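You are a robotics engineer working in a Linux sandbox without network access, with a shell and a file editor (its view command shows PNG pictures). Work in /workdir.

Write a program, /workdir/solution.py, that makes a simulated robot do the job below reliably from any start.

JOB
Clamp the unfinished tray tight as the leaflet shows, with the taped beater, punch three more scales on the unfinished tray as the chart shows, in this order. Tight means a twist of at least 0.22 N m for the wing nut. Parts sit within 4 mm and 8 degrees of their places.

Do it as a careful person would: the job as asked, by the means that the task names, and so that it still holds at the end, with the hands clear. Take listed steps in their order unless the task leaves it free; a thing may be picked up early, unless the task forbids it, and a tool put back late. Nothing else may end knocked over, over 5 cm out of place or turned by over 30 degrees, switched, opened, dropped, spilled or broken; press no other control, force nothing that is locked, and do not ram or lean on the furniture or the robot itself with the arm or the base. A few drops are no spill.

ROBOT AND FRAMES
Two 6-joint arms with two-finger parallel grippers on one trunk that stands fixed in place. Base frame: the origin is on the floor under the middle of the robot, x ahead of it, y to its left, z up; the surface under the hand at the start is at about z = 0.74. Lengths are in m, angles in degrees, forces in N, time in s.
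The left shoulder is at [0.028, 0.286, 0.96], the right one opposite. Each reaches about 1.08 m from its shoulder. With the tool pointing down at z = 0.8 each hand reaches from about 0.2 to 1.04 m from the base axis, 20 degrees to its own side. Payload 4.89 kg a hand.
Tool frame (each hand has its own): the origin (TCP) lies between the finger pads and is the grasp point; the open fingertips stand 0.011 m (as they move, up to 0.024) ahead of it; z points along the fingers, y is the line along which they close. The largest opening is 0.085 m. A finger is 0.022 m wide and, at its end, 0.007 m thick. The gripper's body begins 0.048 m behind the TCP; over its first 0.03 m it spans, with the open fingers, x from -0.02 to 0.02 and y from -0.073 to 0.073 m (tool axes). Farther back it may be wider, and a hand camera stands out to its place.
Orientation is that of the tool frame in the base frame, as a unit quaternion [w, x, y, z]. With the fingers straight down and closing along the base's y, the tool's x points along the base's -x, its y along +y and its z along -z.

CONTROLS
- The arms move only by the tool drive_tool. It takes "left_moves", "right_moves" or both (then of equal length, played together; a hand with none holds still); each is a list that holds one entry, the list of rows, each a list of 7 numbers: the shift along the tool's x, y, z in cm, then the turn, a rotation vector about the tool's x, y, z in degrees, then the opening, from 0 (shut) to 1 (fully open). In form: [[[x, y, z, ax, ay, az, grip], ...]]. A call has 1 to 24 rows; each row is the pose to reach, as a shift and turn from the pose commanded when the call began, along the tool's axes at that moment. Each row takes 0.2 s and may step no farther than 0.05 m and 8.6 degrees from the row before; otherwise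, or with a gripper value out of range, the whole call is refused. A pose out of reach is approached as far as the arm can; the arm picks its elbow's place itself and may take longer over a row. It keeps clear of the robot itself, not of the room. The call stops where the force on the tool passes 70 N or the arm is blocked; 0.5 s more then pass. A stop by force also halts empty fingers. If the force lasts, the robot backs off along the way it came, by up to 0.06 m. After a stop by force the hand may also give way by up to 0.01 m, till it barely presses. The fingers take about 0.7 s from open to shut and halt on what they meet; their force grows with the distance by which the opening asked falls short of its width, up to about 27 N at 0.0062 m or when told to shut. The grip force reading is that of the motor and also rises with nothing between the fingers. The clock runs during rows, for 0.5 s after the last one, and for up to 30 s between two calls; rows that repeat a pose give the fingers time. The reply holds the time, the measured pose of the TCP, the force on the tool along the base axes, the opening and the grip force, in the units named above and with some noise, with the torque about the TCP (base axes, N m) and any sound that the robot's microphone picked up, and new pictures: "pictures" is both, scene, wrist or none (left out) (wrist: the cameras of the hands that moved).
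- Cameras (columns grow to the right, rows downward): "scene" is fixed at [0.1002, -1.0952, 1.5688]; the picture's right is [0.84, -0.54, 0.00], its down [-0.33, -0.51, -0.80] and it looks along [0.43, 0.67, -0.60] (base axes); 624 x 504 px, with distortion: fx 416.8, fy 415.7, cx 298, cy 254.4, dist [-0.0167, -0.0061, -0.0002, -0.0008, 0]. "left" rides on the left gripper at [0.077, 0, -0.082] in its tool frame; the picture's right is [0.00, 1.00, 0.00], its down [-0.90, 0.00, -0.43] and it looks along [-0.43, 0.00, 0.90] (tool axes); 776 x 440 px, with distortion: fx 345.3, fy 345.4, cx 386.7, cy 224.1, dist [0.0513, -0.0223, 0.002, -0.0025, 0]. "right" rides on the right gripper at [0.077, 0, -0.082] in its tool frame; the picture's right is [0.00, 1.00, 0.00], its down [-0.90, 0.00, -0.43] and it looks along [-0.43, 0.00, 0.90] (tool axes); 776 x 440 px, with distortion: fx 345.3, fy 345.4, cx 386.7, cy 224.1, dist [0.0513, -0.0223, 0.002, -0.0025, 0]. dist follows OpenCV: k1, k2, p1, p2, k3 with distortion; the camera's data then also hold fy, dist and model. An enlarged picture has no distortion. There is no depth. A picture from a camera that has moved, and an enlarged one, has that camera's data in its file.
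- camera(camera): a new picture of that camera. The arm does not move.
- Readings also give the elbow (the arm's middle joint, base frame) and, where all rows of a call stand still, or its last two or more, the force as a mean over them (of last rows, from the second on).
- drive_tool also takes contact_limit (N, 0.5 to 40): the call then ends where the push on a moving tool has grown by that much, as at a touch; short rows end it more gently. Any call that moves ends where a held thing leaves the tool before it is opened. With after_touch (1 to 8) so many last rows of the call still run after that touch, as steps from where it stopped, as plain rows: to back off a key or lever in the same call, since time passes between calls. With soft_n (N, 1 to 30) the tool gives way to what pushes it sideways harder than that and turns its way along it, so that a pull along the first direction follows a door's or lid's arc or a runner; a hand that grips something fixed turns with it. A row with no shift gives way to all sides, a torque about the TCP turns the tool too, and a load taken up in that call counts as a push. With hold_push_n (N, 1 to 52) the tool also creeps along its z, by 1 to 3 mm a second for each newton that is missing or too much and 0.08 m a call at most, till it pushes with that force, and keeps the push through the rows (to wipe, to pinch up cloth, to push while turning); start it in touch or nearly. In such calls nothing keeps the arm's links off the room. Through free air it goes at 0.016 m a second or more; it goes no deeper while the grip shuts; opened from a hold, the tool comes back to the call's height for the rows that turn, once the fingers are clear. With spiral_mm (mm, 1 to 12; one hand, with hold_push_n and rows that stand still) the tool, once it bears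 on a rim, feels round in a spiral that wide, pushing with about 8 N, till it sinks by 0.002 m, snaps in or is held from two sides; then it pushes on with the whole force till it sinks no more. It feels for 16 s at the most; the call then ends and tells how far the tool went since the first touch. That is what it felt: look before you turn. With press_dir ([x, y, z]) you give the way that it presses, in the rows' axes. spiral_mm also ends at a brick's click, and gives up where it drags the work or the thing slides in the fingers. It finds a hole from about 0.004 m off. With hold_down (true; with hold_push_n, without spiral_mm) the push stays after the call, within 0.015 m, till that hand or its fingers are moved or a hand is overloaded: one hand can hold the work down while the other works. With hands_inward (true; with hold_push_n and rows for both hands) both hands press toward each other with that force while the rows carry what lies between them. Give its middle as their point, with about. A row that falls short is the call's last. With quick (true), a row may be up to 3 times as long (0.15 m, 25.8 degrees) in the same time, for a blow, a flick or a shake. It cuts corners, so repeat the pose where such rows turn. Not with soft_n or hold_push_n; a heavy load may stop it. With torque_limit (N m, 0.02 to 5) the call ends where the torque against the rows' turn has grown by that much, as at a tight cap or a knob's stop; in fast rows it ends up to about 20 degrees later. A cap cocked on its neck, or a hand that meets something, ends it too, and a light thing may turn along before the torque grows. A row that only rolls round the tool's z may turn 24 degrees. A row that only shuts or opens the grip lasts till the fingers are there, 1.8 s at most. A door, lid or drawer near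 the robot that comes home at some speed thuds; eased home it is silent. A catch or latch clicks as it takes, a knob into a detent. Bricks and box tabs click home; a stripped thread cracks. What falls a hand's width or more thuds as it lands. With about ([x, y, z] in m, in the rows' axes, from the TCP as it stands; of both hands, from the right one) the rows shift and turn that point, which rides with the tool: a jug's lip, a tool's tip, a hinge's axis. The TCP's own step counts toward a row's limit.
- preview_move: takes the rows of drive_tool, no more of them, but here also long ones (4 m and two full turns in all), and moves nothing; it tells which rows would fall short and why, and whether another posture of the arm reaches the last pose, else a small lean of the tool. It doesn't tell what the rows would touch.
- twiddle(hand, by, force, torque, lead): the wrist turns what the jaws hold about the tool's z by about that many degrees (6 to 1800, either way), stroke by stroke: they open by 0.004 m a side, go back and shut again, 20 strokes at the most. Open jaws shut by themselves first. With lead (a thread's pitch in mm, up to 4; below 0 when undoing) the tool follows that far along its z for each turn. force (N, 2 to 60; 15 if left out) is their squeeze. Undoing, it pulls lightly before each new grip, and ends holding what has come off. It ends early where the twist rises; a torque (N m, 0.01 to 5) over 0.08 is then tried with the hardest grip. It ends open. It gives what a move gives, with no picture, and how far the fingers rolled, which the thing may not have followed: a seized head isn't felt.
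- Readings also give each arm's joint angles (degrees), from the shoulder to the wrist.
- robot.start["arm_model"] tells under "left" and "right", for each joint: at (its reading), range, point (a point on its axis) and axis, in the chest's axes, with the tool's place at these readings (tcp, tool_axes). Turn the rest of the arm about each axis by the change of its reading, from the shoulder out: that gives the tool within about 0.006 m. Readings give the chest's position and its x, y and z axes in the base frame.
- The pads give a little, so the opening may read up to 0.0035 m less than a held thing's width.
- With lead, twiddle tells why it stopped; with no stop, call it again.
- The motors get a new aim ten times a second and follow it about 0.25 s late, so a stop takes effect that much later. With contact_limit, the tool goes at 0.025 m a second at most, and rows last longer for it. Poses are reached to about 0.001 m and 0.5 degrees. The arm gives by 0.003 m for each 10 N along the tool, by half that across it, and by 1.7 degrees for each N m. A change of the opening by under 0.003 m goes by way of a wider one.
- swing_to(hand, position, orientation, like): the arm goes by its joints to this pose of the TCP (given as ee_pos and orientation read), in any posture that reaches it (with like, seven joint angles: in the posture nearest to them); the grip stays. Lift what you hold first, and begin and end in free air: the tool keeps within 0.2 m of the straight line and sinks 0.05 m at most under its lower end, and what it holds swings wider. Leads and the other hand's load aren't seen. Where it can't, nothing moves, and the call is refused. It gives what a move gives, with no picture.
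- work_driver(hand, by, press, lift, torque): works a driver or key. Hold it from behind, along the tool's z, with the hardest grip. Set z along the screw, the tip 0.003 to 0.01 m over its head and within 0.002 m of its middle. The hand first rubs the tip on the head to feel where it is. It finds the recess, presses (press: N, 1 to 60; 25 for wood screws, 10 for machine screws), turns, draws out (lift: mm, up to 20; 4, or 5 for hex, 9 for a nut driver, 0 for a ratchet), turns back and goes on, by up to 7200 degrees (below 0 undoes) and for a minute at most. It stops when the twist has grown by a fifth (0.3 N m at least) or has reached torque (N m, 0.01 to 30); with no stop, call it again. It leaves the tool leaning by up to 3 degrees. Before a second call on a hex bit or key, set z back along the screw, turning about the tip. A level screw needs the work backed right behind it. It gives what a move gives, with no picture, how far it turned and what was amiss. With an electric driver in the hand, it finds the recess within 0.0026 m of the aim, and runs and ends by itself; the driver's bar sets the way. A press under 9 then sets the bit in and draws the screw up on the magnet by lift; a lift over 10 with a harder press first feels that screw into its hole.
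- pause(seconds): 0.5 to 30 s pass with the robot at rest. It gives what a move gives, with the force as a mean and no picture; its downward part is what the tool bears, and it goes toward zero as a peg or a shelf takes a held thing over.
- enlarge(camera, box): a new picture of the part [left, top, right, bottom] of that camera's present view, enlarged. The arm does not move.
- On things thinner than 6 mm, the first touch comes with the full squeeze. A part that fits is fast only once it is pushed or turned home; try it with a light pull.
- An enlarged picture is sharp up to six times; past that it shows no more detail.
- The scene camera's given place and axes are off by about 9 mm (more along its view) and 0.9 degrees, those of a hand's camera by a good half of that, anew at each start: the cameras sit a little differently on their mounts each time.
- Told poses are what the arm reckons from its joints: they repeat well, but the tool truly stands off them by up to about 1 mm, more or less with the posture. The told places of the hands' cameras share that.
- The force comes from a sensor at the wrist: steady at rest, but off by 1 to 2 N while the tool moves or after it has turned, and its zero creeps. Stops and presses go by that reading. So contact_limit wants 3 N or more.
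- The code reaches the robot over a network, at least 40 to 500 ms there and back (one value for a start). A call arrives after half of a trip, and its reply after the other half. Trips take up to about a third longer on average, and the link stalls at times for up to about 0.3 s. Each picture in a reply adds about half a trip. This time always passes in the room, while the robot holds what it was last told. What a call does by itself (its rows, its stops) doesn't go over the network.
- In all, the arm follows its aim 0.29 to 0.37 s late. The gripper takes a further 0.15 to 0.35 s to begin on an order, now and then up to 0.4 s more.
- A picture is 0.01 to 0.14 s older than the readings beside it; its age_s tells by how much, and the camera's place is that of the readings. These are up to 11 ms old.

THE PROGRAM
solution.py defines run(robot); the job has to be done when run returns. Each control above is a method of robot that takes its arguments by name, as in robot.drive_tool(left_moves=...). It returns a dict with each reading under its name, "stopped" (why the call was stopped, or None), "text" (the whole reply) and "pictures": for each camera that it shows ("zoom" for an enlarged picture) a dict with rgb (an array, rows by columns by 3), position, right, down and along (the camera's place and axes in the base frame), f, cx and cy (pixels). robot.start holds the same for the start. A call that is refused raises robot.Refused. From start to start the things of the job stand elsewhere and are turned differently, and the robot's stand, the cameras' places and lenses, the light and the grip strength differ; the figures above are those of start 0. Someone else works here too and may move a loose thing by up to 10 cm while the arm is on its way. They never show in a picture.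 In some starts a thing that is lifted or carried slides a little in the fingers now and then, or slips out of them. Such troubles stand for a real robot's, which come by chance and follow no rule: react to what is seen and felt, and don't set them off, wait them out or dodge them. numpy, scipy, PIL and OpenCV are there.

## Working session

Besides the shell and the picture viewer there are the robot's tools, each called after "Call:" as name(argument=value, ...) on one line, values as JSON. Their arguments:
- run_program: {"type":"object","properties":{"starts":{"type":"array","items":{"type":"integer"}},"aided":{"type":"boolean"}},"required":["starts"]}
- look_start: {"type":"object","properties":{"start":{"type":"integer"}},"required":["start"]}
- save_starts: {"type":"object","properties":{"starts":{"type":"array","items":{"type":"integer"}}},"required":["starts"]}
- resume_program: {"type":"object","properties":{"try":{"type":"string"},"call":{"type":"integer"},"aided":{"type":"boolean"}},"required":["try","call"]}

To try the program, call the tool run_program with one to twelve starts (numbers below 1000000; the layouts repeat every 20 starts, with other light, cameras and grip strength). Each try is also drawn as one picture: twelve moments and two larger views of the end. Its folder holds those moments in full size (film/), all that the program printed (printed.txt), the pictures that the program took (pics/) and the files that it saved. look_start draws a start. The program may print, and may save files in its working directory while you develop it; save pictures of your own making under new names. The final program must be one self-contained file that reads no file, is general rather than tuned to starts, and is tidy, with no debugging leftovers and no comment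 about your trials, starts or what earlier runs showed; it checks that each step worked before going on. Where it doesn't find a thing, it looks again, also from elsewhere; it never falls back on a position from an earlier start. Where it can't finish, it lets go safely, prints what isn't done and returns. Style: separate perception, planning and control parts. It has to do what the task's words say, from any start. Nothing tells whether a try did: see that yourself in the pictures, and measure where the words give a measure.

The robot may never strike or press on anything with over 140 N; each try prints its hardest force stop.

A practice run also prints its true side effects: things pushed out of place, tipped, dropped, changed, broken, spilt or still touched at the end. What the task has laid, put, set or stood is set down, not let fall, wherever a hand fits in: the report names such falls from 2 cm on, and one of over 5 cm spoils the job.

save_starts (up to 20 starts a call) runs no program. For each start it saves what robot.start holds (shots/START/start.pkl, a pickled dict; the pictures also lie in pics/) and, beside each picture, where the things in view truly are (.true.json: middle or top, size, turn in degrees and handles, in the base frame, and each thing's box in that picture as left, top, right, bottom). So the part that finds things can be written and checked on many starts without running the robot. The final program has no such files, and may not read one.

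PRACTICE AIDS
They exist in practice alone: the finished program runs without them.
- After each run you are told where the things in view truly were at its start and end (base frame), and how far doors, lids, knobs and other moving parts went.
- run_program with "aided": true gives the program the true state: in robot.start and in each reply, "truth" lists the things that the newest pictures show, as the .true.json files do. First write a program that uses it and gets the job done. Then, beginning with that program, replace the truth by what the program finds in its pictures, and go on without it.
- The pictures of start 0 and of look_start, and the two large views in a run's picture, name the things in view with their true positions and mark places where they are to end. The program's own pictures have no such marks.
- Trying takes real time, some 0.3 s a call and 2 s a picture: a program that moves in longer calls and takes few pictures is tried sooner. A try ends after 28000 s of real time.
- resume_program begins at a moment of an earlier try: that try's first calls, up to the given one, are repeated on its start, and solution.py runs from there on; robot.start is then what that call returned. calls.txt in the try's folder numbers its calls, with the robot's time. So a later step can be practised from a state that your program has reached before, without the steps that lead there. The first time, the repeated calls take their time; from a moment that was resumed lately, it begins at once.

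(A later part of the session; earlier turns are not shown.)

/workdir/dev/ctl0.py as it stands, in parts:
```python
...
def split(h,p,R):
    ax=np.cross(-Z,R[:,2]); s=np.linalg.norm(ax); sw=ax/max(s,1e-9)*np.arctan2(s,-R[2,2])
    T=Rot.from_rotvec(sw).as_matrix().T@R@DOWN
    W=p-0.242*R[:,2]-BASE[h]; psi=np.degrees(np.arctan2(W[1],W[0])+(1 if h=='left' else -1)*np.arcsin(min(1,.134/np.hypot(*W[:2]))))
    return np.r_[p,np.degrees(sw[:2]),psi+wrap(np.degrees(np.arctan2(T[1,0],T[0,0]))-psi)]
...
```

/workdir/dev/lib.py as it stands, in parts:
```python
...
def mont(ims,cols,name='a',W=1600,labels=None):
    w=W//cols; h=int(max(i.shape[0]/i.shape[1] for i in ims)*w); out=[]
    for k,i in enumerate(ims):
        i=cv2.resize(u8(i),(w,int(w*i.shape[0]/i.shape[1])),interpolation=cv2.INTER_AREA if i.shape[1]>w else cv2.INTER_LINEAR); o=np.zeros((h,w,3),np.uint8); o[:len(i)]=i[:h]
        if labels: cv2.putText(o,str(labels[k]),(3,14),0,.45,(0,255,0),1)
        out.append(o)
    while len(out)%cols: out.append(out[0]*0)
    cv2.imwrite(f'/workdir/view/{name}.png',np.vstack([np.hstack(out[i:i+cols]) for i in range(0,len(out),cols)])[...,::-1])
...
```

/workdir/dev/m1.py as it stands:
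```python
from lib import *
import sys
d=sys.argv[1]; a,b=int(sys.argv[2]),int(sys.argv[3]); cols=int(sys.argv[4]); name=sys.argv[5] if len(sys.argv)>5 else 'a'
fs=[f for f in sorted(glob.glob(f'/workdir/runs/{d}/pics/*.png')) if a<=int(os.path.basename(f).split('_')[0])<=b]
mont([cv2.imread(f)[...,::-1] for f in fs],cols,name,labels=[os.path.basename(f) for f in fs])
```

```bash
cd /workdir; cp solution.py solution_057.py; cp -r src src_057; cd dev; export OMP_NUM_THREADS=1; cat > v1.py <<'E'
from lib import *
import sys
run=sys.argv[1]; ims=[];lab=[];ends=[];el=[]
for d in sorted(glob.glob(f'/workdir/runs/{run}_start*')):
    if 'three scales' not in open(d+'/printed.txt').read(): continue
    J=[(f,json.load(open(f))) for f in sorted(glob.glob(d+'/pics/*_zoom.json'),key=lambda f:int(os.path.basename(f).split('_')[0]))]
    C=[f for f,j in J if j['f']>1700 and .86<j['position'][2]<1.05]
    f=C[-1]; im=cv2.imread(f[:-4]+'png')[...,::-1]; h,w=im.shape[:2]; ims.append(im[:,w//2-h*6//10:w//2+h*6//10]); lab.append(d[-3:]+' '+os.path.basename(f))
    ends.append(cv2.imread(J[-2][0][:-4]+'png')[...,::-1]); el.append(d[-3:])
mont(ims,4,'a',labels=lab); mont(ends,3,'b',W=1800,labels=el)
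E
python v1.py 057; python m1.py 057_start321 36 110 4 c
```

```text
(no output)
```

View /workdir/view/a.png

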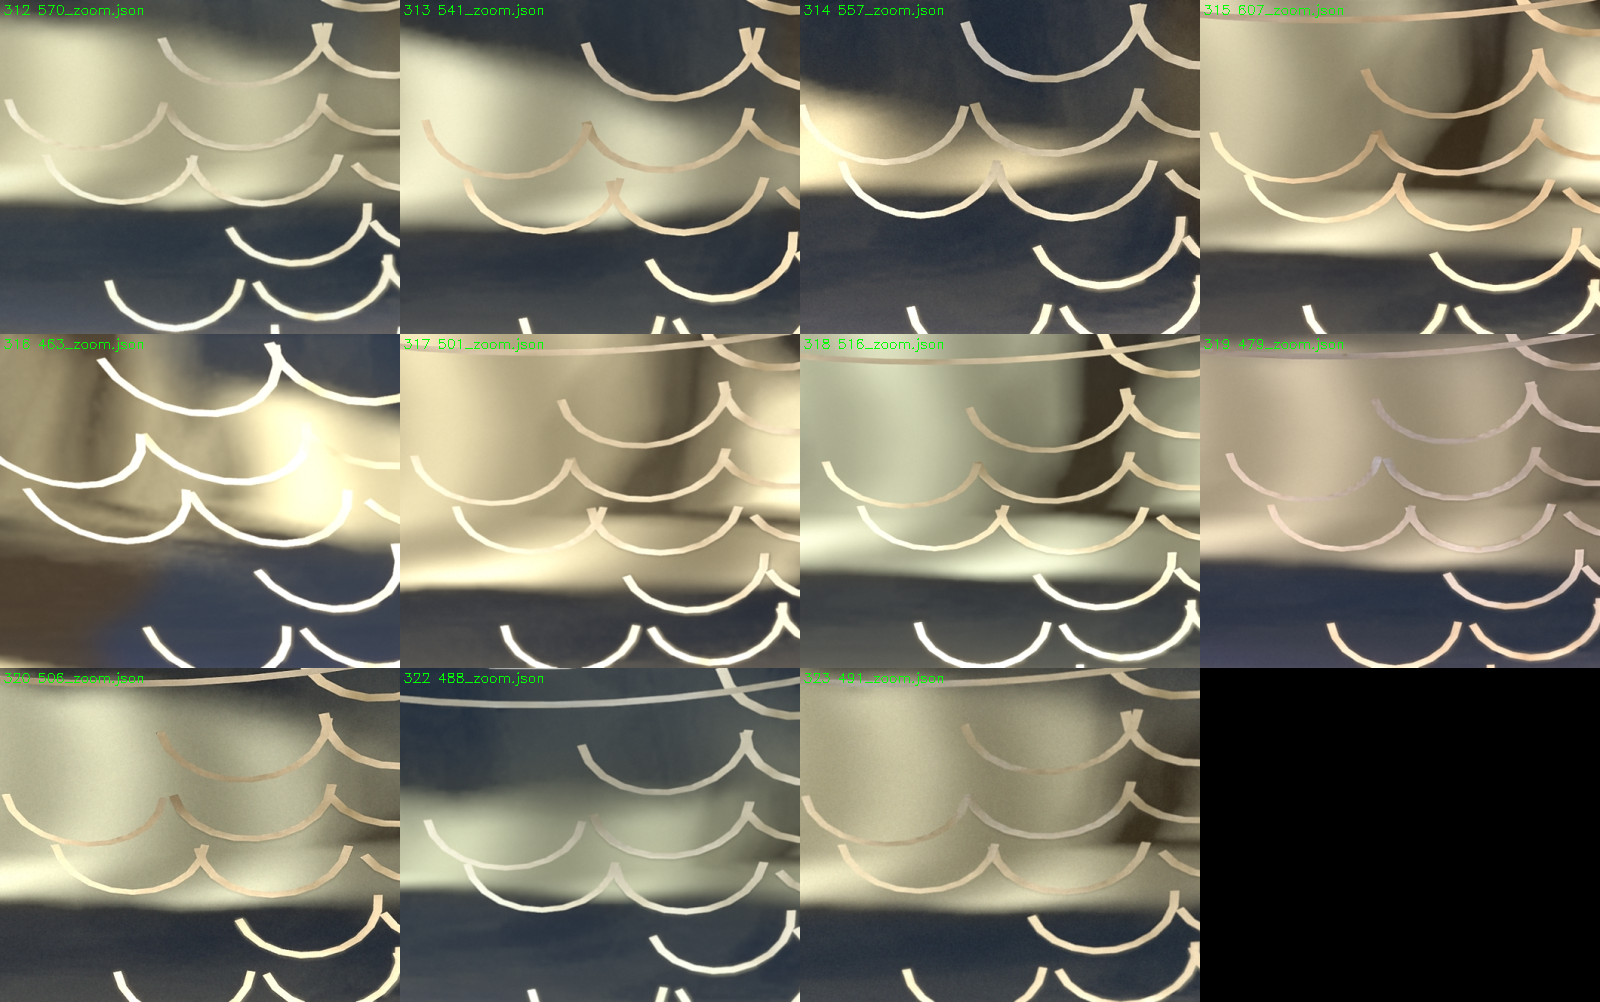

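View /workdir/view/b.png

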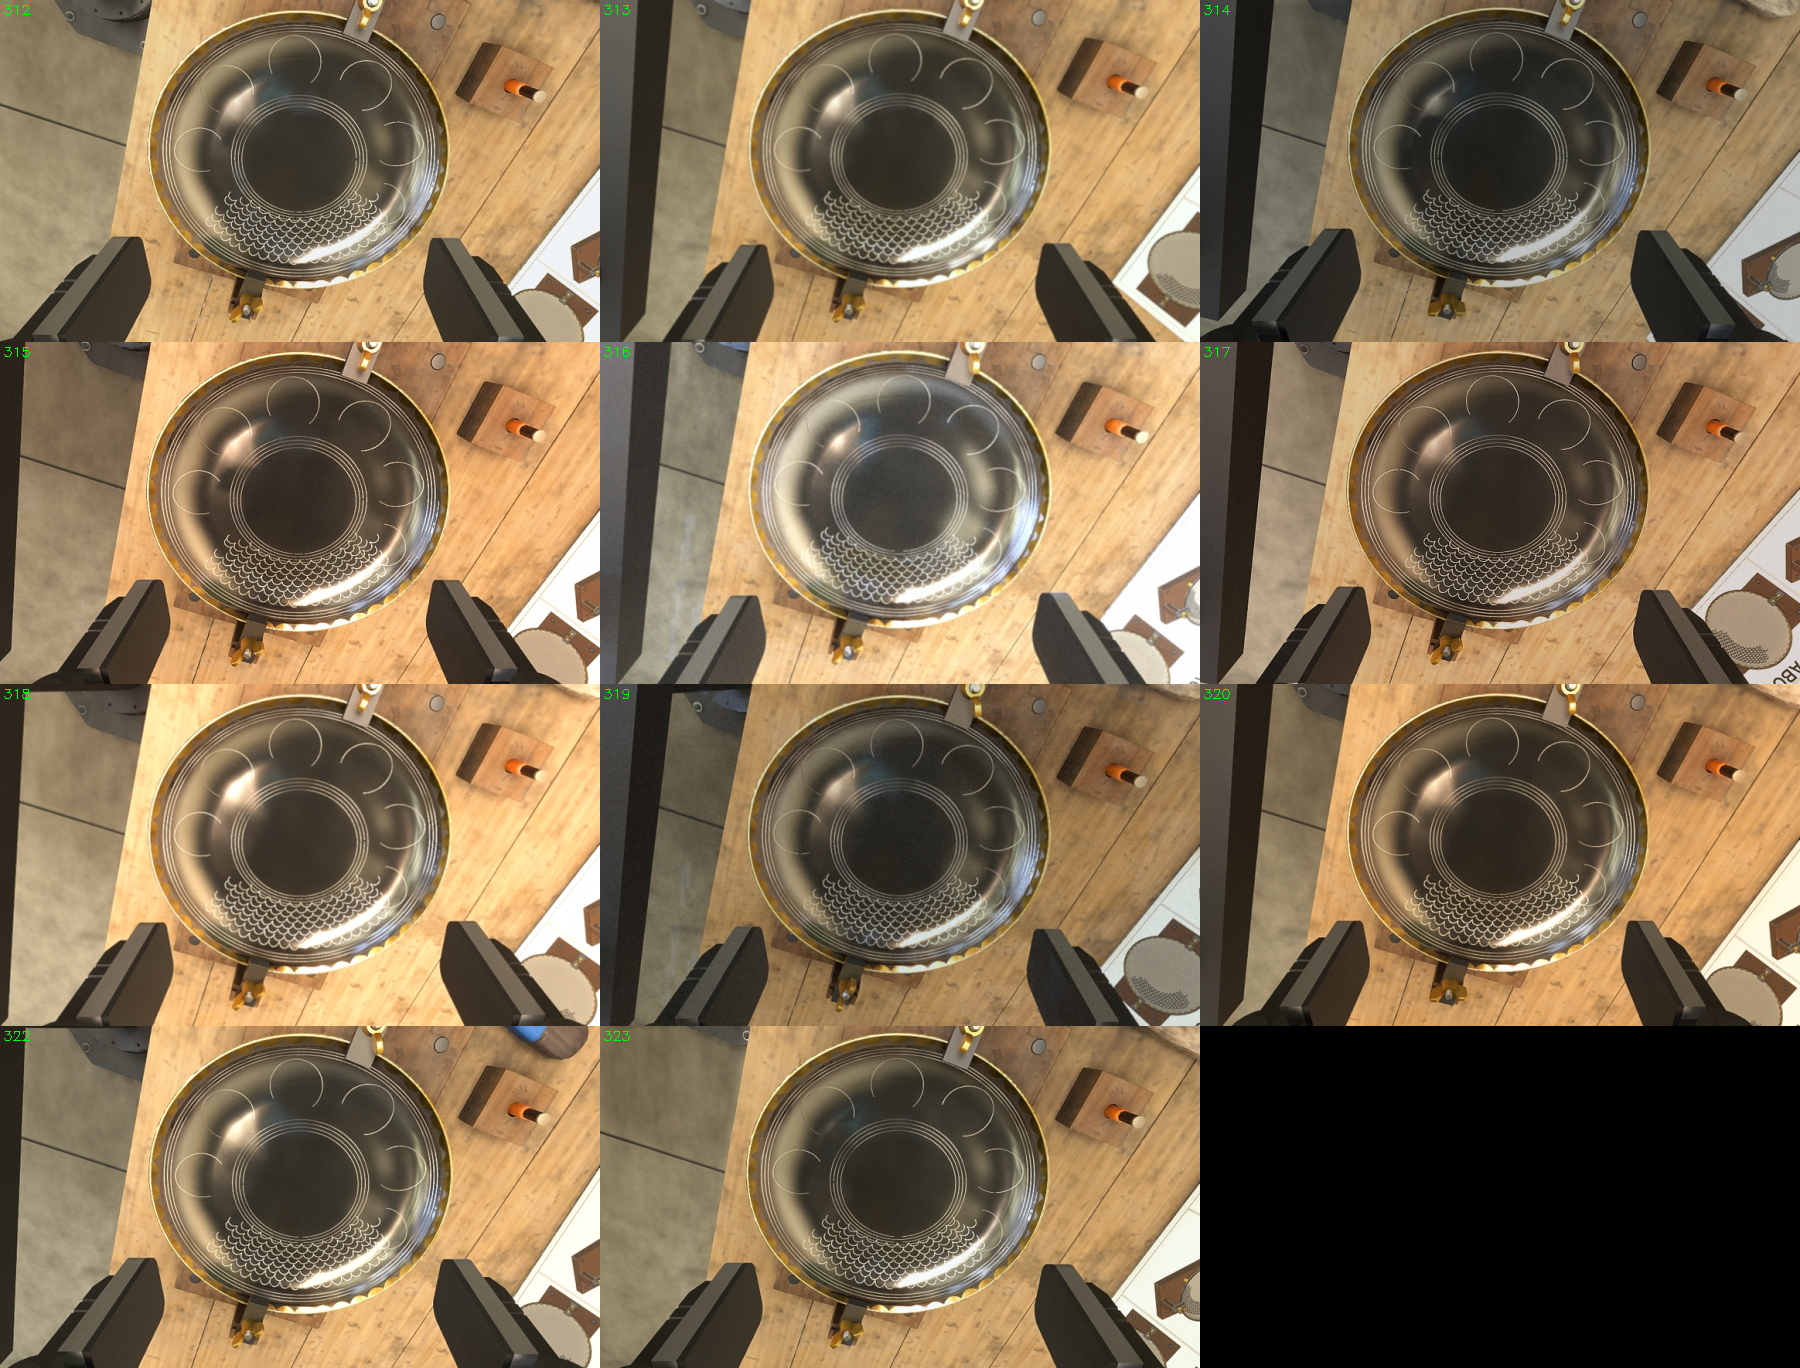

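View /workdir/view/c.png

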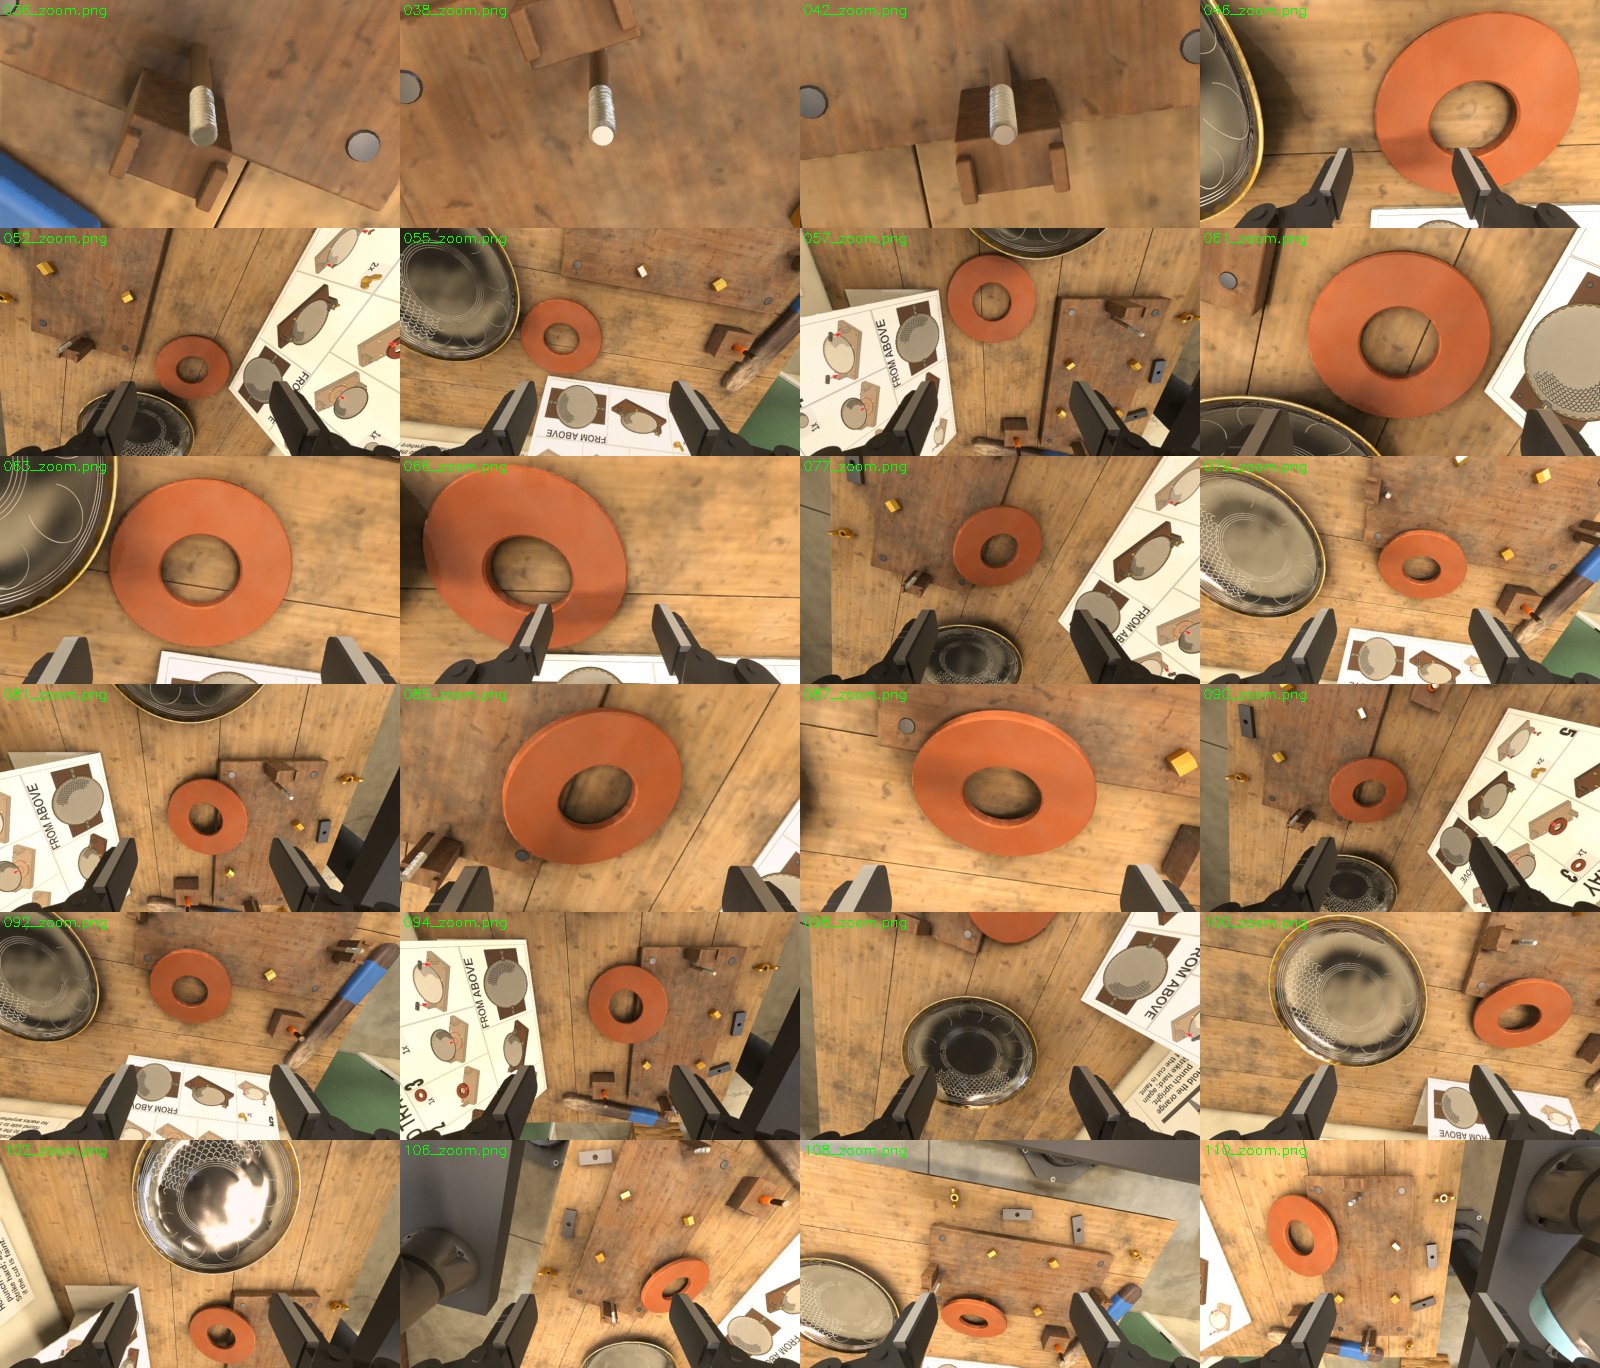

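```bash
cd /workdir; sed -n 1,110p src/b0_view.py; cat src/b3_find.py; sed -n 1,45p src/b5_read.py
```

```text
# ======================================================================================
# Perception
# ======================================================================================


def blur(image, sigma):
    return cv2.GaussianBlur(image, (0, 0), sigma)


def sample(image, pixels):
    """The image's values at a 2-D array of pixel places; zero outside the picture."""
    pixels = np.clip(pixels, -100, 5000).astype(np.float32)
    return cv2.remap(image, pixels[..., 0], pixels[..., 1], cv2.INTER_LINEAR)


def fill_hull(image, pixels, value):
    corners = np.round(np.clip(pixels, -4000, 4000) * 16).astype(np.int32)
    cv2.fillConvexPoly(image, cv2.convexHull(corners), value, shift=4)


def ramp(value, start, end):
    return np.clip((value - start) / (end - start), 0, 1)


COLOURS = {
    "brass": lambda red, yellow, light: ramp(yellow, 0.10, 0.45) * ramp(red, 0.48, 0.36),
    "red": lambda red, yellow, light: ramp(red, 0.12, 0.28) * ramp(yellow, 0.65, 0.40),
    "orange": lambda red, yellow, light: (ramp(light * red, 18, 40)
                                          * ramp(yellow.clip(max=0.9) - 1.7 * red, 0.4, 0.2)),
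    "dim orange": lambda red, yellow, light: ramp(red - 0.25 * yellow, 0, 0.25) * ramp(light, 25, 50),
    "steel": lambda red, yellow, light: ramp(red + yellow, -0.13, -0.35) * ramp(red + yellow, -1.1, -0.8),
    "dull": lambda red, yellow, light: ramp(red + yellow, -0.06, -0.20),
    "blue": lambda red, yellow, light: ramp(red + yellow, -0.68, -1.00),
    "wood": lambda red, yellow, light: ramp(np.hypot(red, 0.6 * yellow), 0.14, 0.09),
    "black": lambda red, yellow, light: ramp(light, 130, 50),
}


class View:
    """A hand camera's picture, and the place from which it was taken."""

    def __init__(self, picture, tool_place, opening, mount=None, wood=None):
        self.rgb = np.asarray(picture["rgb"], np.float32)
        self.focal = np.array([picture["f"], picture.get("fy", picture["f"])])
        self.middle = np.array([picture["cx"], picture["cy"]])
        self.distortion = np.array(picture.get("dist", np.zeros(5)), float)
        axes = Rotation.from_matrix(np.c_[picture["right"], picture["down"], picture["along"]])
        self.tool = shift(tool_place)
        self.tool[:3, :3] = axes.as_matrix() @ CAMERA[:3, :3].T
        self.opening, self.wood = opening, wood
        self.maps = {}
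        self.set_mount(mount)

    def set_mount(self, mount):
        """Take in how the camera sits (None while that is unknown) and mask the fingers."""
        self.pose = self.tool @ CAMERA @ (np.eye(4) if mount is None else mount)
        self.clear = np.ones(self.rgb.shape[:2], np.float32)
        self.hide(self.tool, finger_solids(self.opening), 0.006 if mount is None else 0.0007)

    def hide(self, pose, solids, margin):
        """Mask what these convex solids cover."""
        for corners in solids:
            grown = (corners[:, None] + box(*[(-margin, margin)] * 3)).reshape(-1, 3)
            fill_hull(self.clear, self.project(moved(pose, grown)), 0)

    def patch(self, point, radius, cell):
        """The part of the view round a point, scaled so that a pixel spans one cell there."""
        part, half, scale = copy.copy(self), int(radius / cell), self.pixel_size(point) / cell
        part.focal, part.middle = self.focal * scale, (self.middle - self.project(point)) * scale + half
        pixels = Grid((-half, -half), (half + 1, half + 1), 1).xy / scale + self.project(point)
        part.rgb, part.clear = sample(blur(self.rgb, 0.4 / scale), pixels), sample(self.clear, pixels)
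        part.maps = {}
        return part

    def depth(self, points):
        return (np.asarray(points) - self.pose[:3, 3]) @ self.pose[:3, 2]

    def project(self, points):
        local = (np.asarray(points, float) - self.pose[:3, 3]) @ self.pose[:3, :3]
        depth = np.maximum(local[..., 2], 0.004)
        x, y = local[..., 0] / depth, local[..., 1] / depth
        k1, k2, p1, p2 = self.distortion[:4]
        r2 = np.minimum(x * x + y * y, 2.0)
        gain = 1 + k1 * r2 + k2 * r2 * r2 + 2 * p1 * np.clip(y, -2, 2) + 2 * p2 * np.clip(x, -2, 2)
        return np.stack([x * gain + p2 * r2, y * gain + p1 * r2], -1) * self.focal + self.middle

    def rays(self, pixels):
        """The directions of these pixels, in the camera's axes."""
        flat = ((np.asarray(pixels, float) - self.middle) / self.focal).reshape(-1, 1, 2)
        flat = cv2.undistortPoints(flat, np.eye(3), self.distortion).reshape(-1, 2)
        return np.c_[flat, np.ones(len(flat))]

    def on_level(self, pixels, z):
        return meet_level(self.pose, self.rays(pixels), z)

    def shows(self, points):
        """The share of these points that is in the picture and not behind a finger."""
        return float(sample(self.clear, self.project(np.atleast_2d(points))[None]).mean())

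    def pixel_size(self, point):
        return max(float(self.depth(point)), 0.02) / self.focal[0]

    def tint(self):
        """Red over green and green over blue, as logarithms: colour without brightness."""
        level = np.log(blur(self.rgb, 0.9) + 4)
        return level[..., :2] - level[..., 1:]

    def colour(self, name):
        """How much each pixel is of the named colour, from 0 to 1, judged against the table's wood."""
        if name not in self.maps:
# ---- Finding things -------------------------------------------------------------------

NO_ROLL, NO_SPIN = np.array([1, 1, 1, 0, 1, 1]), np.array([1, 1, 1, 1, 1, 0])


def ranked(fits):
    """These pairs of a score and a pose, the best first."""
    return sorted(fits, key=lambda entry: -entry[0])


def colour_map(views, colour, points):
    """The mean of a colour at the grid's points, over the views that show each."""
    total, count = 0.0, 0.0
    for view in views:
        pixels = view.project(points)
        clear = sample(view.clear, pixels)
        total, count = total + clear * sample(view.colour(colour), pixels), count + clear
    return total / np.maximum(count, 1)


def outline_kernel(solids, cell):
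    """A filter that answers to colour just inside the solids' outline from above, and none outside."""
    half = int(max(np.abs(corners[:, :2]).max() for corners in solids) / cell) + 6
    body = np.zeros((2 * half + 1,) * 2, np.float32)
    for corners in solids:
        fill_hull(body, corners[:, :2] / cell + half, 1)
    disc = cv2.getStructuringElement(cv2.MORPH_ELLIPSE, (7, 7))
    inner, outer = body - cv2.erode(body, disc), cv2.dilate(body, disc) - body
    return inner / inner.sum() - outer / outer.sum()


def guesses(kind, views, region, ground, vacant):
    """Rough poses, each way that the thing can lie, at which its main colour has the right outline."""
    grid, shape = Grid(*region, 0.002), SHAPES[kind]
    colour, heights = shape.solids[0][1], ground(grid.xy)
    for rest in RESTS.get(kind, [UPRIGHT]):
        solids = [moved(rest, corners) for corners, cue in shape.solids if cue == colour]
        middle = np.vstack(solids).mean(0)
        evidence = colour_map(views, colour, grid.points(heights + middle[2]))
        size = np.linalg.norm(np.vstack(solids) - middle, axis=1).max()
        yaws = [0] if kind in ROUND else np.arange(0, 180, 0.35 / size)
        answers = np.array([cv2.filter2D(evidence, -1, outline_kernel(
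            [moved(turn(Z, yaw), corners - middle) for corners in solids], grid.cell),
            borderType=cv2.BORDER_CONSTANT) for yaw in yaws])
        peaks = answers.max(0)
        peaks[peaks > 0.06] *= vacant(grid.points(heights + middle[2])[peaks > 0.06])
        enough = max(0.061, 0.4 * peaks.max())
        for _ in range(8):
            _, peak, _, (column, row) = cv2.minMaxLoc(peaks)
            if peak < enough:
                break
            cv2.circle(peaks, (column, row), 14, 0, -1)
            yaw = yaws[answers[:, row, column].argmax()]
            place = shift(grid.xy[row, column], heights[row, column])
            yield [place @ turn(Z, yaw + extra) @ shift(-middle[:2], 0) @ rest
                   for extra in ([0] if kind in ROUND else range(0, 360, 45))]


def best_views(views, kind, pose, count=6):
    """The views that show the most of a thing, the most steeply."""
    points = moved(pose, np.vstack([corners for corners, _ in SHAPES[kind].solids]))
    merits = [view.shows(points) * unit(place_of(view.pose) - place_of(pose))[2] for view in views]
    return [views[k] for k in np.argsort(merits)[::-1][:count] if merits[k] >= 0.5 * max(merits)]


def flat_ground(xy):
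    return np.full(xy.shape[:-1], TABLE)


def find(kind, views, region=BENCH, ground=flat_ground, vacant=lambda points: True):
    """All places where such a thing may rest level on the ground: (likeness, pose), the best first."""
    shape, found = SHAPES[kind], []
    for poses in guesses(kind, views, region, ground, vacant):
        chosen = best_views(views, kind, poses[0])
        fitted = [fit(shape, pose, chosen[:3], (0.012, 0.006, 0.003)) for pose in poses]
        found += [(likeness(shape, pose, chosen), pose) for pose in fitted]
    kept = []
    for score, pose in ranked(found):
        if all(level_gap(middle_of(kind, pose), middle_of(kind, other)) > 0.024 for _, other in kept):
            kept.append((score, pose))
    return kept


def middle_of(kind, pose):
    corners = np.vstack([corners for corners, _ in SHAPES[kind].solids])
    return moved(pose, (corners.min(0) + corners.max(0)) / 2)


def line_map(view, point):
    """Thin bright lines, such as the chased ones near this point, from 0 to 1."""
    width = max(0.0005 / view.pixel_size(point), 0.8)
    level = np.log(view.rgb.mean(2) + 25)
    return np.clip(25 * (blur(level, width) - blur(level, 2.2 * width)), 0, 1) * view.clear


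def field_scores(pose, views, turns):
    """How well the field of scales lies on bright lines, with the tray turned by each of these angles."""
    points = np.array([moved(pose @ turn(Z, angle), np.vstack(FIELD)) for angle in turns])
    hits, seen = 0.0, 30.0
    for view in views:
        pixels = view.project(points)
        hits = hits + sample(line_map(view, place_of(pose)), pixels).sum(1)
        seen = seen + sample(view.clear, pixels).sum(1)
    return hits / seen


def settle_tray(pose, views, freedom=LEVEL):
    """From a pose that is nearly right: how clearly the field of scales fits, and the pose where it does."""
    pose = fit(SHAPES["chasing"], pose, views, (0.0015, 0.001), freedom)
    score, *beside = field_scores(pose, views, (0, -3, -2, 2, 3))
    return float((score - np.mean(beside)) / (np.mean(beside) + 0.15)), pose


def fit_tray(pose, views, freedom=LEVEL, turn_range=180):
    """The same from a rough pose: by the rim first, then by the rings, then by the field."""
    pose = fit(SHAPES["tray"], pose, views, (0.012, 0.006, 0.004, 0.003), freedom * NO_SPIN)
    pose = fit(SHAPES["rings"], pose, views, (0.0015,), LEVEL * NO_SPIN)
    turns = np.arange(-turn_range, turn_range, 0.5)
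    return settle_tray(pose @ turn(Z, turns[field_scores(pose, views, turns).argmax()]), views, freedom)


def map_table(views, grid):
    """Where the table top is, and where something that is not wood hides it in every view."""
    wood, seen = np.zeros((2, *grid.xy.shape[:2]), bool)
    for view in views:
        pixels = view.project(grid.points(TABLE))
        clear = sample(view.clear, pixels) > 0.99
        wood |= clear & (sample(blur(view.colour("wood"), 1.5), pixels) > 0.6)
        seen |= clear
    mostly = blur(colour_map(views, "wood", grid.points(TABLE)), 1.0) > 0.7
    mostly = cv2.morphologyEx(mostly.astype(np.uint8), cv2.MORPH_OPEN, np.ones((5, 5)))
    outline = max(cv2.findContours(mostly, cv2.RETR_EXTERNAL, cv2.CHAIN_APPROX_SIMPLE)[0], key=cv2.contourArea)
    top = cv2.rectangle(np.zeros(wood.shape, np.uint8), cv2.boundingRect(outline), 1, -1)
    return top > 0, seen & ~wood


# ---- Reading the bench ----------------------------------------------------------------

COUNTS = {"tray": 1, "pad": 1, "beater": 1, "strap": 2, "nut": 2}
COARSE, FINE = (0.012, 0.006, 0.003), (0.0015, 0.001)


def candidates(bench, thing, views, region):
    """Where in this region a thing may lie: on the table, on the board, or on a round thing."""
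    if thing.kind in SMALL:
        return small_candidates(bench, thing, views, region)
    if thing.kind == "beater":
        return [entry for entry in [find_beater(bench, thing, views, region)] if entry[0] > 0.3]
    feet = ring(0.06, 0, 6)[:, :2]
    region = region[0] - max(BULKS[thing.kind]), region[1] + max(BULKS[thing.kind])

    def ground(xy):
        return np.max([bench.ground(xy + foot, (thing,)) for foot in feet], 0)

    found = find(thing.kind, views, region, ground, lambda points: bench.vacant(points, (thing,)))
    return [entry for entry in found if entry[0] > 0.12]


def read_bench(views):
    """The bench as the survey shows it. A thing that does not show is marked as lost."""
    boards, punches = find("board", views), find("standing punch", views)
    if not boards or not punches or boards[0][0] < 0.35:
        return None
    board, grid = boards[0][1], Grid(*BENCH, 0.005)
    top, hidden = map_table(views, grid)
    bench = Bench(shift(place_of(board)) @ turn(Z, wrap(yaw_of(board), 180)), grid, top)
    block = shift(punches[0][1][:2, 3], TABLE) @ turn(Z, yaw_of(bench.board))
    bench.block = fit(SHAPES["block"], block, best_views(views, "block", block), (0.005, 0.003, *FINE))
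    bench.things.append(Thing("punch", raised(bench.block, HOLE_FLOOR)))
    for kind, count in COUNTS.items():
        if kind == "strap":
            bench.note_tall_things(hidden)
        least = 0.15 if kind == "tray" else 0.3
        poses = [pose for score, pose in find(kind, views, vacant=bench.vacant) if score > least]
        for k in range(count):
            thing = Thing(kind, poses[k] if k < len(poses) else board)
            thing.lost = k >= len(poses)
            if kind in ("tray", "beater"):
                nearest = best_views(views, kind, thing.pose, 3)
                thing.pose = ranked(refit(kind, pose, nearest) for pose in lookalikes(kind, thing.pose))[0][1]
            bench.things.append(thing)
```

```bash
cd /workdir; cat src/b1_fit.py src/b2_shapes.py
```

```text
# ---- Fitting a shape's outline to pictures --------------------------------------------

LEVEL = np.array([0.02, 0.02, 0, 0, 0, 0.5])
BETWEEN_PADS = np.array([0.01, 0.001, 0.01, 0, 0.2, 0])
FREE = np.array([0.02, 0.02, 0.02, 0.3, 0.3, 0.5])


class Shape:
    """What a thing looks like: convex solids of a colour each, and curves ("edge" or bright "line").

    Of a shiny bar only the upper face shows its own colour; its sides mirror what it lies on.
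    """

    def __init__(self, solids=(), curves=(), spacing=0.002, shiny_bar=False):
        self.solids, self.spacing, self.shiny_bar = solids, spacing, shiny_bar
        self.curves = {}
        for cue in {cue for _, cue in curves}:
            lines = [line for line, its_cue in curves if its_cue == cue]
            self.curves[cue] = (np.vstack(lines), unit(np.vstack([np.gradient(p, axis=0) for p in lines])))

    def outline(self, pose, view, with_curves=True, masked=True):
        """The outline as seen: a list of (cue, points in the thing's frame, normals in the picture)."""
        parts, hulls = [], []
        for corners, cue in self.solids:
            if self.shiny_bar:
                corners = corners[corners @ unit(pose[2, :3] ** 9) > (corners @ unit(pose[2, :3] ** 9)).mean()]
            pixels = view.project(moved(pose, corners))
            order = cv2.convexHull(pixels.astype(np.float32), returnPoints=False)[:, 0]
            loop = np.r_[order, order[0]]
            sides = np.diff(pixels[loop], axis=0)
            normals = unit(sides[:, ::-1] * [1, -1])
            lengths = np.r_[0, np.cumsum(np.linalg.norm(np.diff(corners[loop], axis=0), axis=1))]
            marks = np.arange(self.spacing / 2, lengths[-1], self.spacing)
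            points = np.stack([np.interp(marks, lengths, axis) for axis in corners[loop].T], 1)
            parts.append((cue, points, normals[np.searchsorted(lengths, marks) - 1]))
            hulls.append((normals, (normals * pixels[order]).sum(1)))
        for cue, (points, tangents) in self.curves.items() if with_curves else ():
            along = view.project(moved(pose, points + 1e-4 * tangents)) - view.project(moved(pose, points))
            parts.append((cue, points, unit(along[:, ::-1] * [1, -1])))
        seen = []
        for k, (cue, points, normals) in enumerate(parts):
            placed = moved(pose, points)
            pixels = view.project(placed)
            keep = (sample(view.clear, pixels[None])[0] >= 0.99 * masked) & (view.depth(placed) > 0.02)
            for j, (planes, offsets) in enumerate(hulls):
                if j != k and k < len(hulls) and (j < k or parts[j][0] == cue):
                    keep &= (pixels @ planes.T - offsets).max(1) > 1.5
            if keep.any():
                seen.append((cue, points[keep], normals[keep]))
        return seen


class TapedBar(Shape):
    """A bar along x with blue tape round it. Of each border of the tape, the half that faces the camera shows."""

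    def outline(self, pose, view, with_curves=True, masked=True):
        tape, eye = self.solids[0][0], moved(inverse(pose), place_of(view.pose))
        middle, half = tape.mean(0), np.ptp(tape, axis=0) / 2
        parts = super().outline(pose, view, with_curves, masked)
        for points in (points for cue, points, _ in parts if cue == "blue"):
            outward = (points - middle) * [0, 1, 1]
            at_end = abs(points[:, 0] - middle[0]) > half[0] - 1e-6
            hidden = at_end & ((outward / half ** 2 * (eye - points)).sum(1) < 0)
            points[hidden] -= 2 * outward[hidden]
        return parts


def across(view, image, pixels, normals, offsets):
    """An image's values along the outline's normals, averaged over a short stretch of the outline."""
    places = pixels[:, None] + offsets[..., None] * normals[:, None]
    along = normals[:, None, ::-1] * [1.2, -1.2]
    values = sum(sample(image, places + k * along) for k in (-1, 0, 1)) / 3
    return values, sample(view.clear, places) > 0.99


def cue_strength(view, cue, pixels, normals, offsets, width):
    """How strongly the cue shows at each offset along each normal; width is its blur, in offsets."""
    def smooth(rows, sigma):
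        return cv2.GaussianBlur(rows, (int(3 * sigma) * 2 + 3, 1), sigma, borderType=cv2.BORDER_REPLICATE)

    values, clear = across(view, view.colour(cue) if cue in COLOURS else view.rgb, pixels, normals, offsets)
    if cue == "line":
        level = np.log(values.mean(2) + 25)
        strength = 12 * (smooth(level, width) - smooth(level, 2.2 * width))
    elif cue == "edge":
        level = np.log(smooth(values, width) + 30)
        slope = np.gradient(level - 0.6 * level.mean(2, keepdims=True), axis=1)
        strength = 12 * width * np.linalg.norm(slope, axis=2)
    else:
        strength = -3 * width * np.gradient(smooth(values, width), axis=1)
    strength = np.maximum(strength, 0) * (smooth(clear.astype(np.float32), 2 * width) > 0.98)
    return strength / (strength.max(1, keepdims=True) + 0.25)


def fit_once(shape, pose, views, reach, freedom, pivot, fine):
    """Move the pose so that its outline falls on what the pictures show within reach of it."""
    steps = np.linspace(-1.25, 1.25, 51)
    nudges = [pivot @ screw(1e-4 * row) @ inverse(pivot) @ pose for row in np.diag(freedom)]
    slopes, strengths = [], []
    for view in views:
        for cue, points, normals in shape.outline(pose, view, fine):
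            placed = moved(pose, points)
            pixels = view.project(placed)
            span = np.maximum(reach * view.focal[0] / view.depth(placed), 3.0)[:, None]
            width = max(1.0, 16 / span.mean())
            cue = "edge" if fine and cue in COLOURS else cue
            strengths.append(cue_strength(view, cue, pixels, normals, span * steps, width) ** 3)
            drift = [((view.project(moved(nudge, points)) - pixels) * normals).sum(1) for nudge in nudges]
            slopes.append(np.stack(drift, 1) / span * 1e4)
    if not slopes:
        return pose
    slopes, strengths, change = np.vstack(slopes), np.vstack(strengths), np.zeros(6)
    for window in np.geomspace(0.7, 0.15, 9):
        weights = strengths * np.exp(-0.5 * ((steps - (slopes @ change)[:, None]) / window) ** 2)
        aims = weights @ steps / (weights.sum(1) + 1e-9)
        weighted = slopes.T * weights.max(1)
        change = np.linalg.solve(weighted @ slopes + 4 * window ** 2 * np.eye(6), weighted @ aims)
    return pivot @ screw(change * freedom) @ inverse(pivot) @ pose


def fit(shape, pose, views, reaches, freedom=LEVEL, pivot=None):
    """Fit in passes of falling reach: by colour first, by sharp edges and curves at the end.

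    freedom gives how far the pose may be off along and about the pivot's axes.
    """
    for reach in reaches:
        about = shift(place_of(pose)) @ turn(Z, yaw_of(pose)) if pivot is None else pivot
        pose = fit_once(shape, pose, views, reach, freedom, about, fine=reach < 0.0026)
    return pose


def likeness(shape, pose, views):
    """How much of the shape's outline shows as a border of its colour, from 0 to 1."""
    borders = [np.zeros(12)]
    for view in views:
        step = max(0.0015 / view.pixel_size(place_of(pose)), 1.6)
        for cue, points, normals in shape.outline(pose, view, with_curves=False):
            if cue in COLOURS:
                pixels = view.project(moved(pose, points))
                values, clear = across(view, view.colour(cue), pixels, normals, np.array([[-step, step]]))
                borders.append((values[:, 0] - values[:, 1])[clear.all(1)])
    return float(np.concatenate(borders).mean())


def contrast(shape, pose, views):
    """How much of the shape's outline stands out in any way from what is behind it, from 0 to 1."""
    borders = [np.zeros(12)]
    for view in views:
        step = max(0.003 / view.pixel_size(place_of(pose)), 2.5)
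        for _, points, normals in shape.outline(pose, view, with_curves=False):
            pixels = view.project(moved(pose, points))
            values, clear = across(view, view.rgb, pixels, normals, np.array([[-step, step]]))
            change = uniform_filter1d(np.diff(np.log(values + 30), axis=1)[:, 0], 7, axis=0)
            change -= 0.7 * change.mean(1, keepdims=True)
            borders.append(ramp(np.linalg.norm(change, axis=1), 0.04, 0.12)[clear.all(1)])
    return float(np.concatenate(borders).mean())


# ---- What the things look like --------------------------------------------------------


def lathe(*profile, count=24):
    return np.vstack([ring(radius, z, count) for radius, z in profile])


def nut_wing(side):
    edge = [(7, 15), (10, 5.3), (18.8, 8.5), (20.5, 10.8), (23, 22), (22, 25), (19.9, 26.5), (13.9, 26.5),
            (11.6, 25)]
    return np.array([(side * x, y, z) for x, z in edge for y in (-2.8, 2.8)]) / 1000


def beater_length(*sections):
    """A length of the beater, from its cross-sections (x, half width, half height)."""
    corners = [(1, 0.62), (0.78, 1)]
    return np.array([(x, sy * a * half_y, BEATER_TOP / 2 + sz * b * half_z) for x, half_y, half_z in sections
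                     for a, b in corners for sy in (-1, 1) for sz in (-1, 1)])


STOPS = [moved(turn(Z, angle), box((0.094, 0.110), (-0.008, 0.008), (BOARD_TOP, BOARD_TOP + 0.016)))
         for angle in (45, 135, 225, 315)]
BOLTS = [place + lathe((0.0075, 0), (0.007, 0.001))
         for place in box((-0.0853, 0.0853), (-0.1908, 0.1908), (BOARD_TOP,))]
TAPE = beater_length((-0.132, 0.0238, 0.0153), (-0.040, 0.0238, 0.0153))
SHAFT = beater_length((-0.179, 0.008, 0.007), (-0.173, 0.017, 0.012), (-0.158, 0.0225, 0.0145),
                      (0.145, 0.0235, 0.015), (0.171, 0.017, 0.012), (0.179, 0.008, 0.007))
RINGS = [on_tray(ring(radius, 0, 60)) for radius in (0.066, 0.070, 0.074, 0.078, 0.1426, 0.1452, 0.1478)]
FIELD = [scale_arc(slot_pose(row, index), 7)
         for row, (first, last) in enumerate(FIELD_SPANS) for index in range(first, last + 1)]

SHAPES = {
    "board": Shape([(stop, "brass") for stop in STOPS] + [(bolt, "steel") for bolt in BOLTS]),
    "stud": Shape([(lathe((0.004, -0.034), (0.004, -0.0008), (0.0032, 0)), "steel")], spacing=0.0007),
    "block": Shape([(box(*[(-BLOCK_HALF, BLOCK_HALF)] * 2, (BLOCK_TOP,)), "edge")]),
    "pad": Shape([(lathe((PAD_OUTER, 0), (PAD_OUTER, 0.0125), (0.090, PAD_TOP), count=72), "red")],
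                 [(ring(PAD_INNER, PAD_TOP, 48), "edge")], spacing=0.005),
    "tray": Shape([(lathe((TRAY_RADIUS, 0.0405), (0.1595, TRAY_TOP), count=120), "brass")], spacing=0.006),
    "rings": Shape(curves=[(line, "line") for line in RINGS]),
    "chasing": Shape(curves=[(line, "line") for line in RINGS + FIELD]),
    "strap": Shape([(box(*[(-half, half) for half in STRAP_HALF], (0, STRAP_TOP)), "steel")],
                   [(ring(0.005, STRAP_TOP, 32), "edge")], shiny_bar=True),
    "nut": Shape([(lathe((0.0105, 0), (0.0105, 0.0015), (0.0077, 0.0152)), "brass"),
                  (nut_wing(1), "brass"), (nut_wing(-1), "brass")], spacing=0.0012),
    "tape": TapedBar([(TAPE, "blue")]),
    "beater": TapedBar([(TAPE, "blue"), (SHAFT, "dull")], spacing=0.004),
    "punch": Shape([(lathe((0.006, 0.0245), (0.0067, 0.0265), (0.0064, 0.063), (0.0058, 0.066)), "orange"),
                    (lathe((0.0055, 0.066), (0.0055, 0.0915)), "black")], spacing=0.001),
    "standing punch": Shape([(lathe((SLEEVE_RADIUS, 0.037), (SLEEVE_RADIUS, 0.060)), "orange")],
                            spacing=0.001),
}

UPRIGHT = np.eye(4)
RESTS = {
    "strap": [UPRIGHT, shift(0, STRAP_TOP / 2, STRAP_HALF[1]) @ turn(X, 90)],
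    "nut": [UPRIGHT, shift(0, 0.012, 0.011) @ turn(X, 103), shift(0, 0, NUT_TOP) @ turn(X, 180)],
    "beater": [UPRIGHT, shift(0, BEATER_TOP / 2, BEATER_HALF[1]) @ turn(X, 90)],
    "punch": [shift(0, 0, SLEEVE_RADIUS) @ turn(Y, 90)],
    "standing punch": [shift(0, 0, HOLE_FLOOR)],
}
ROUND = ("pad", "tray", "standing punch")
```

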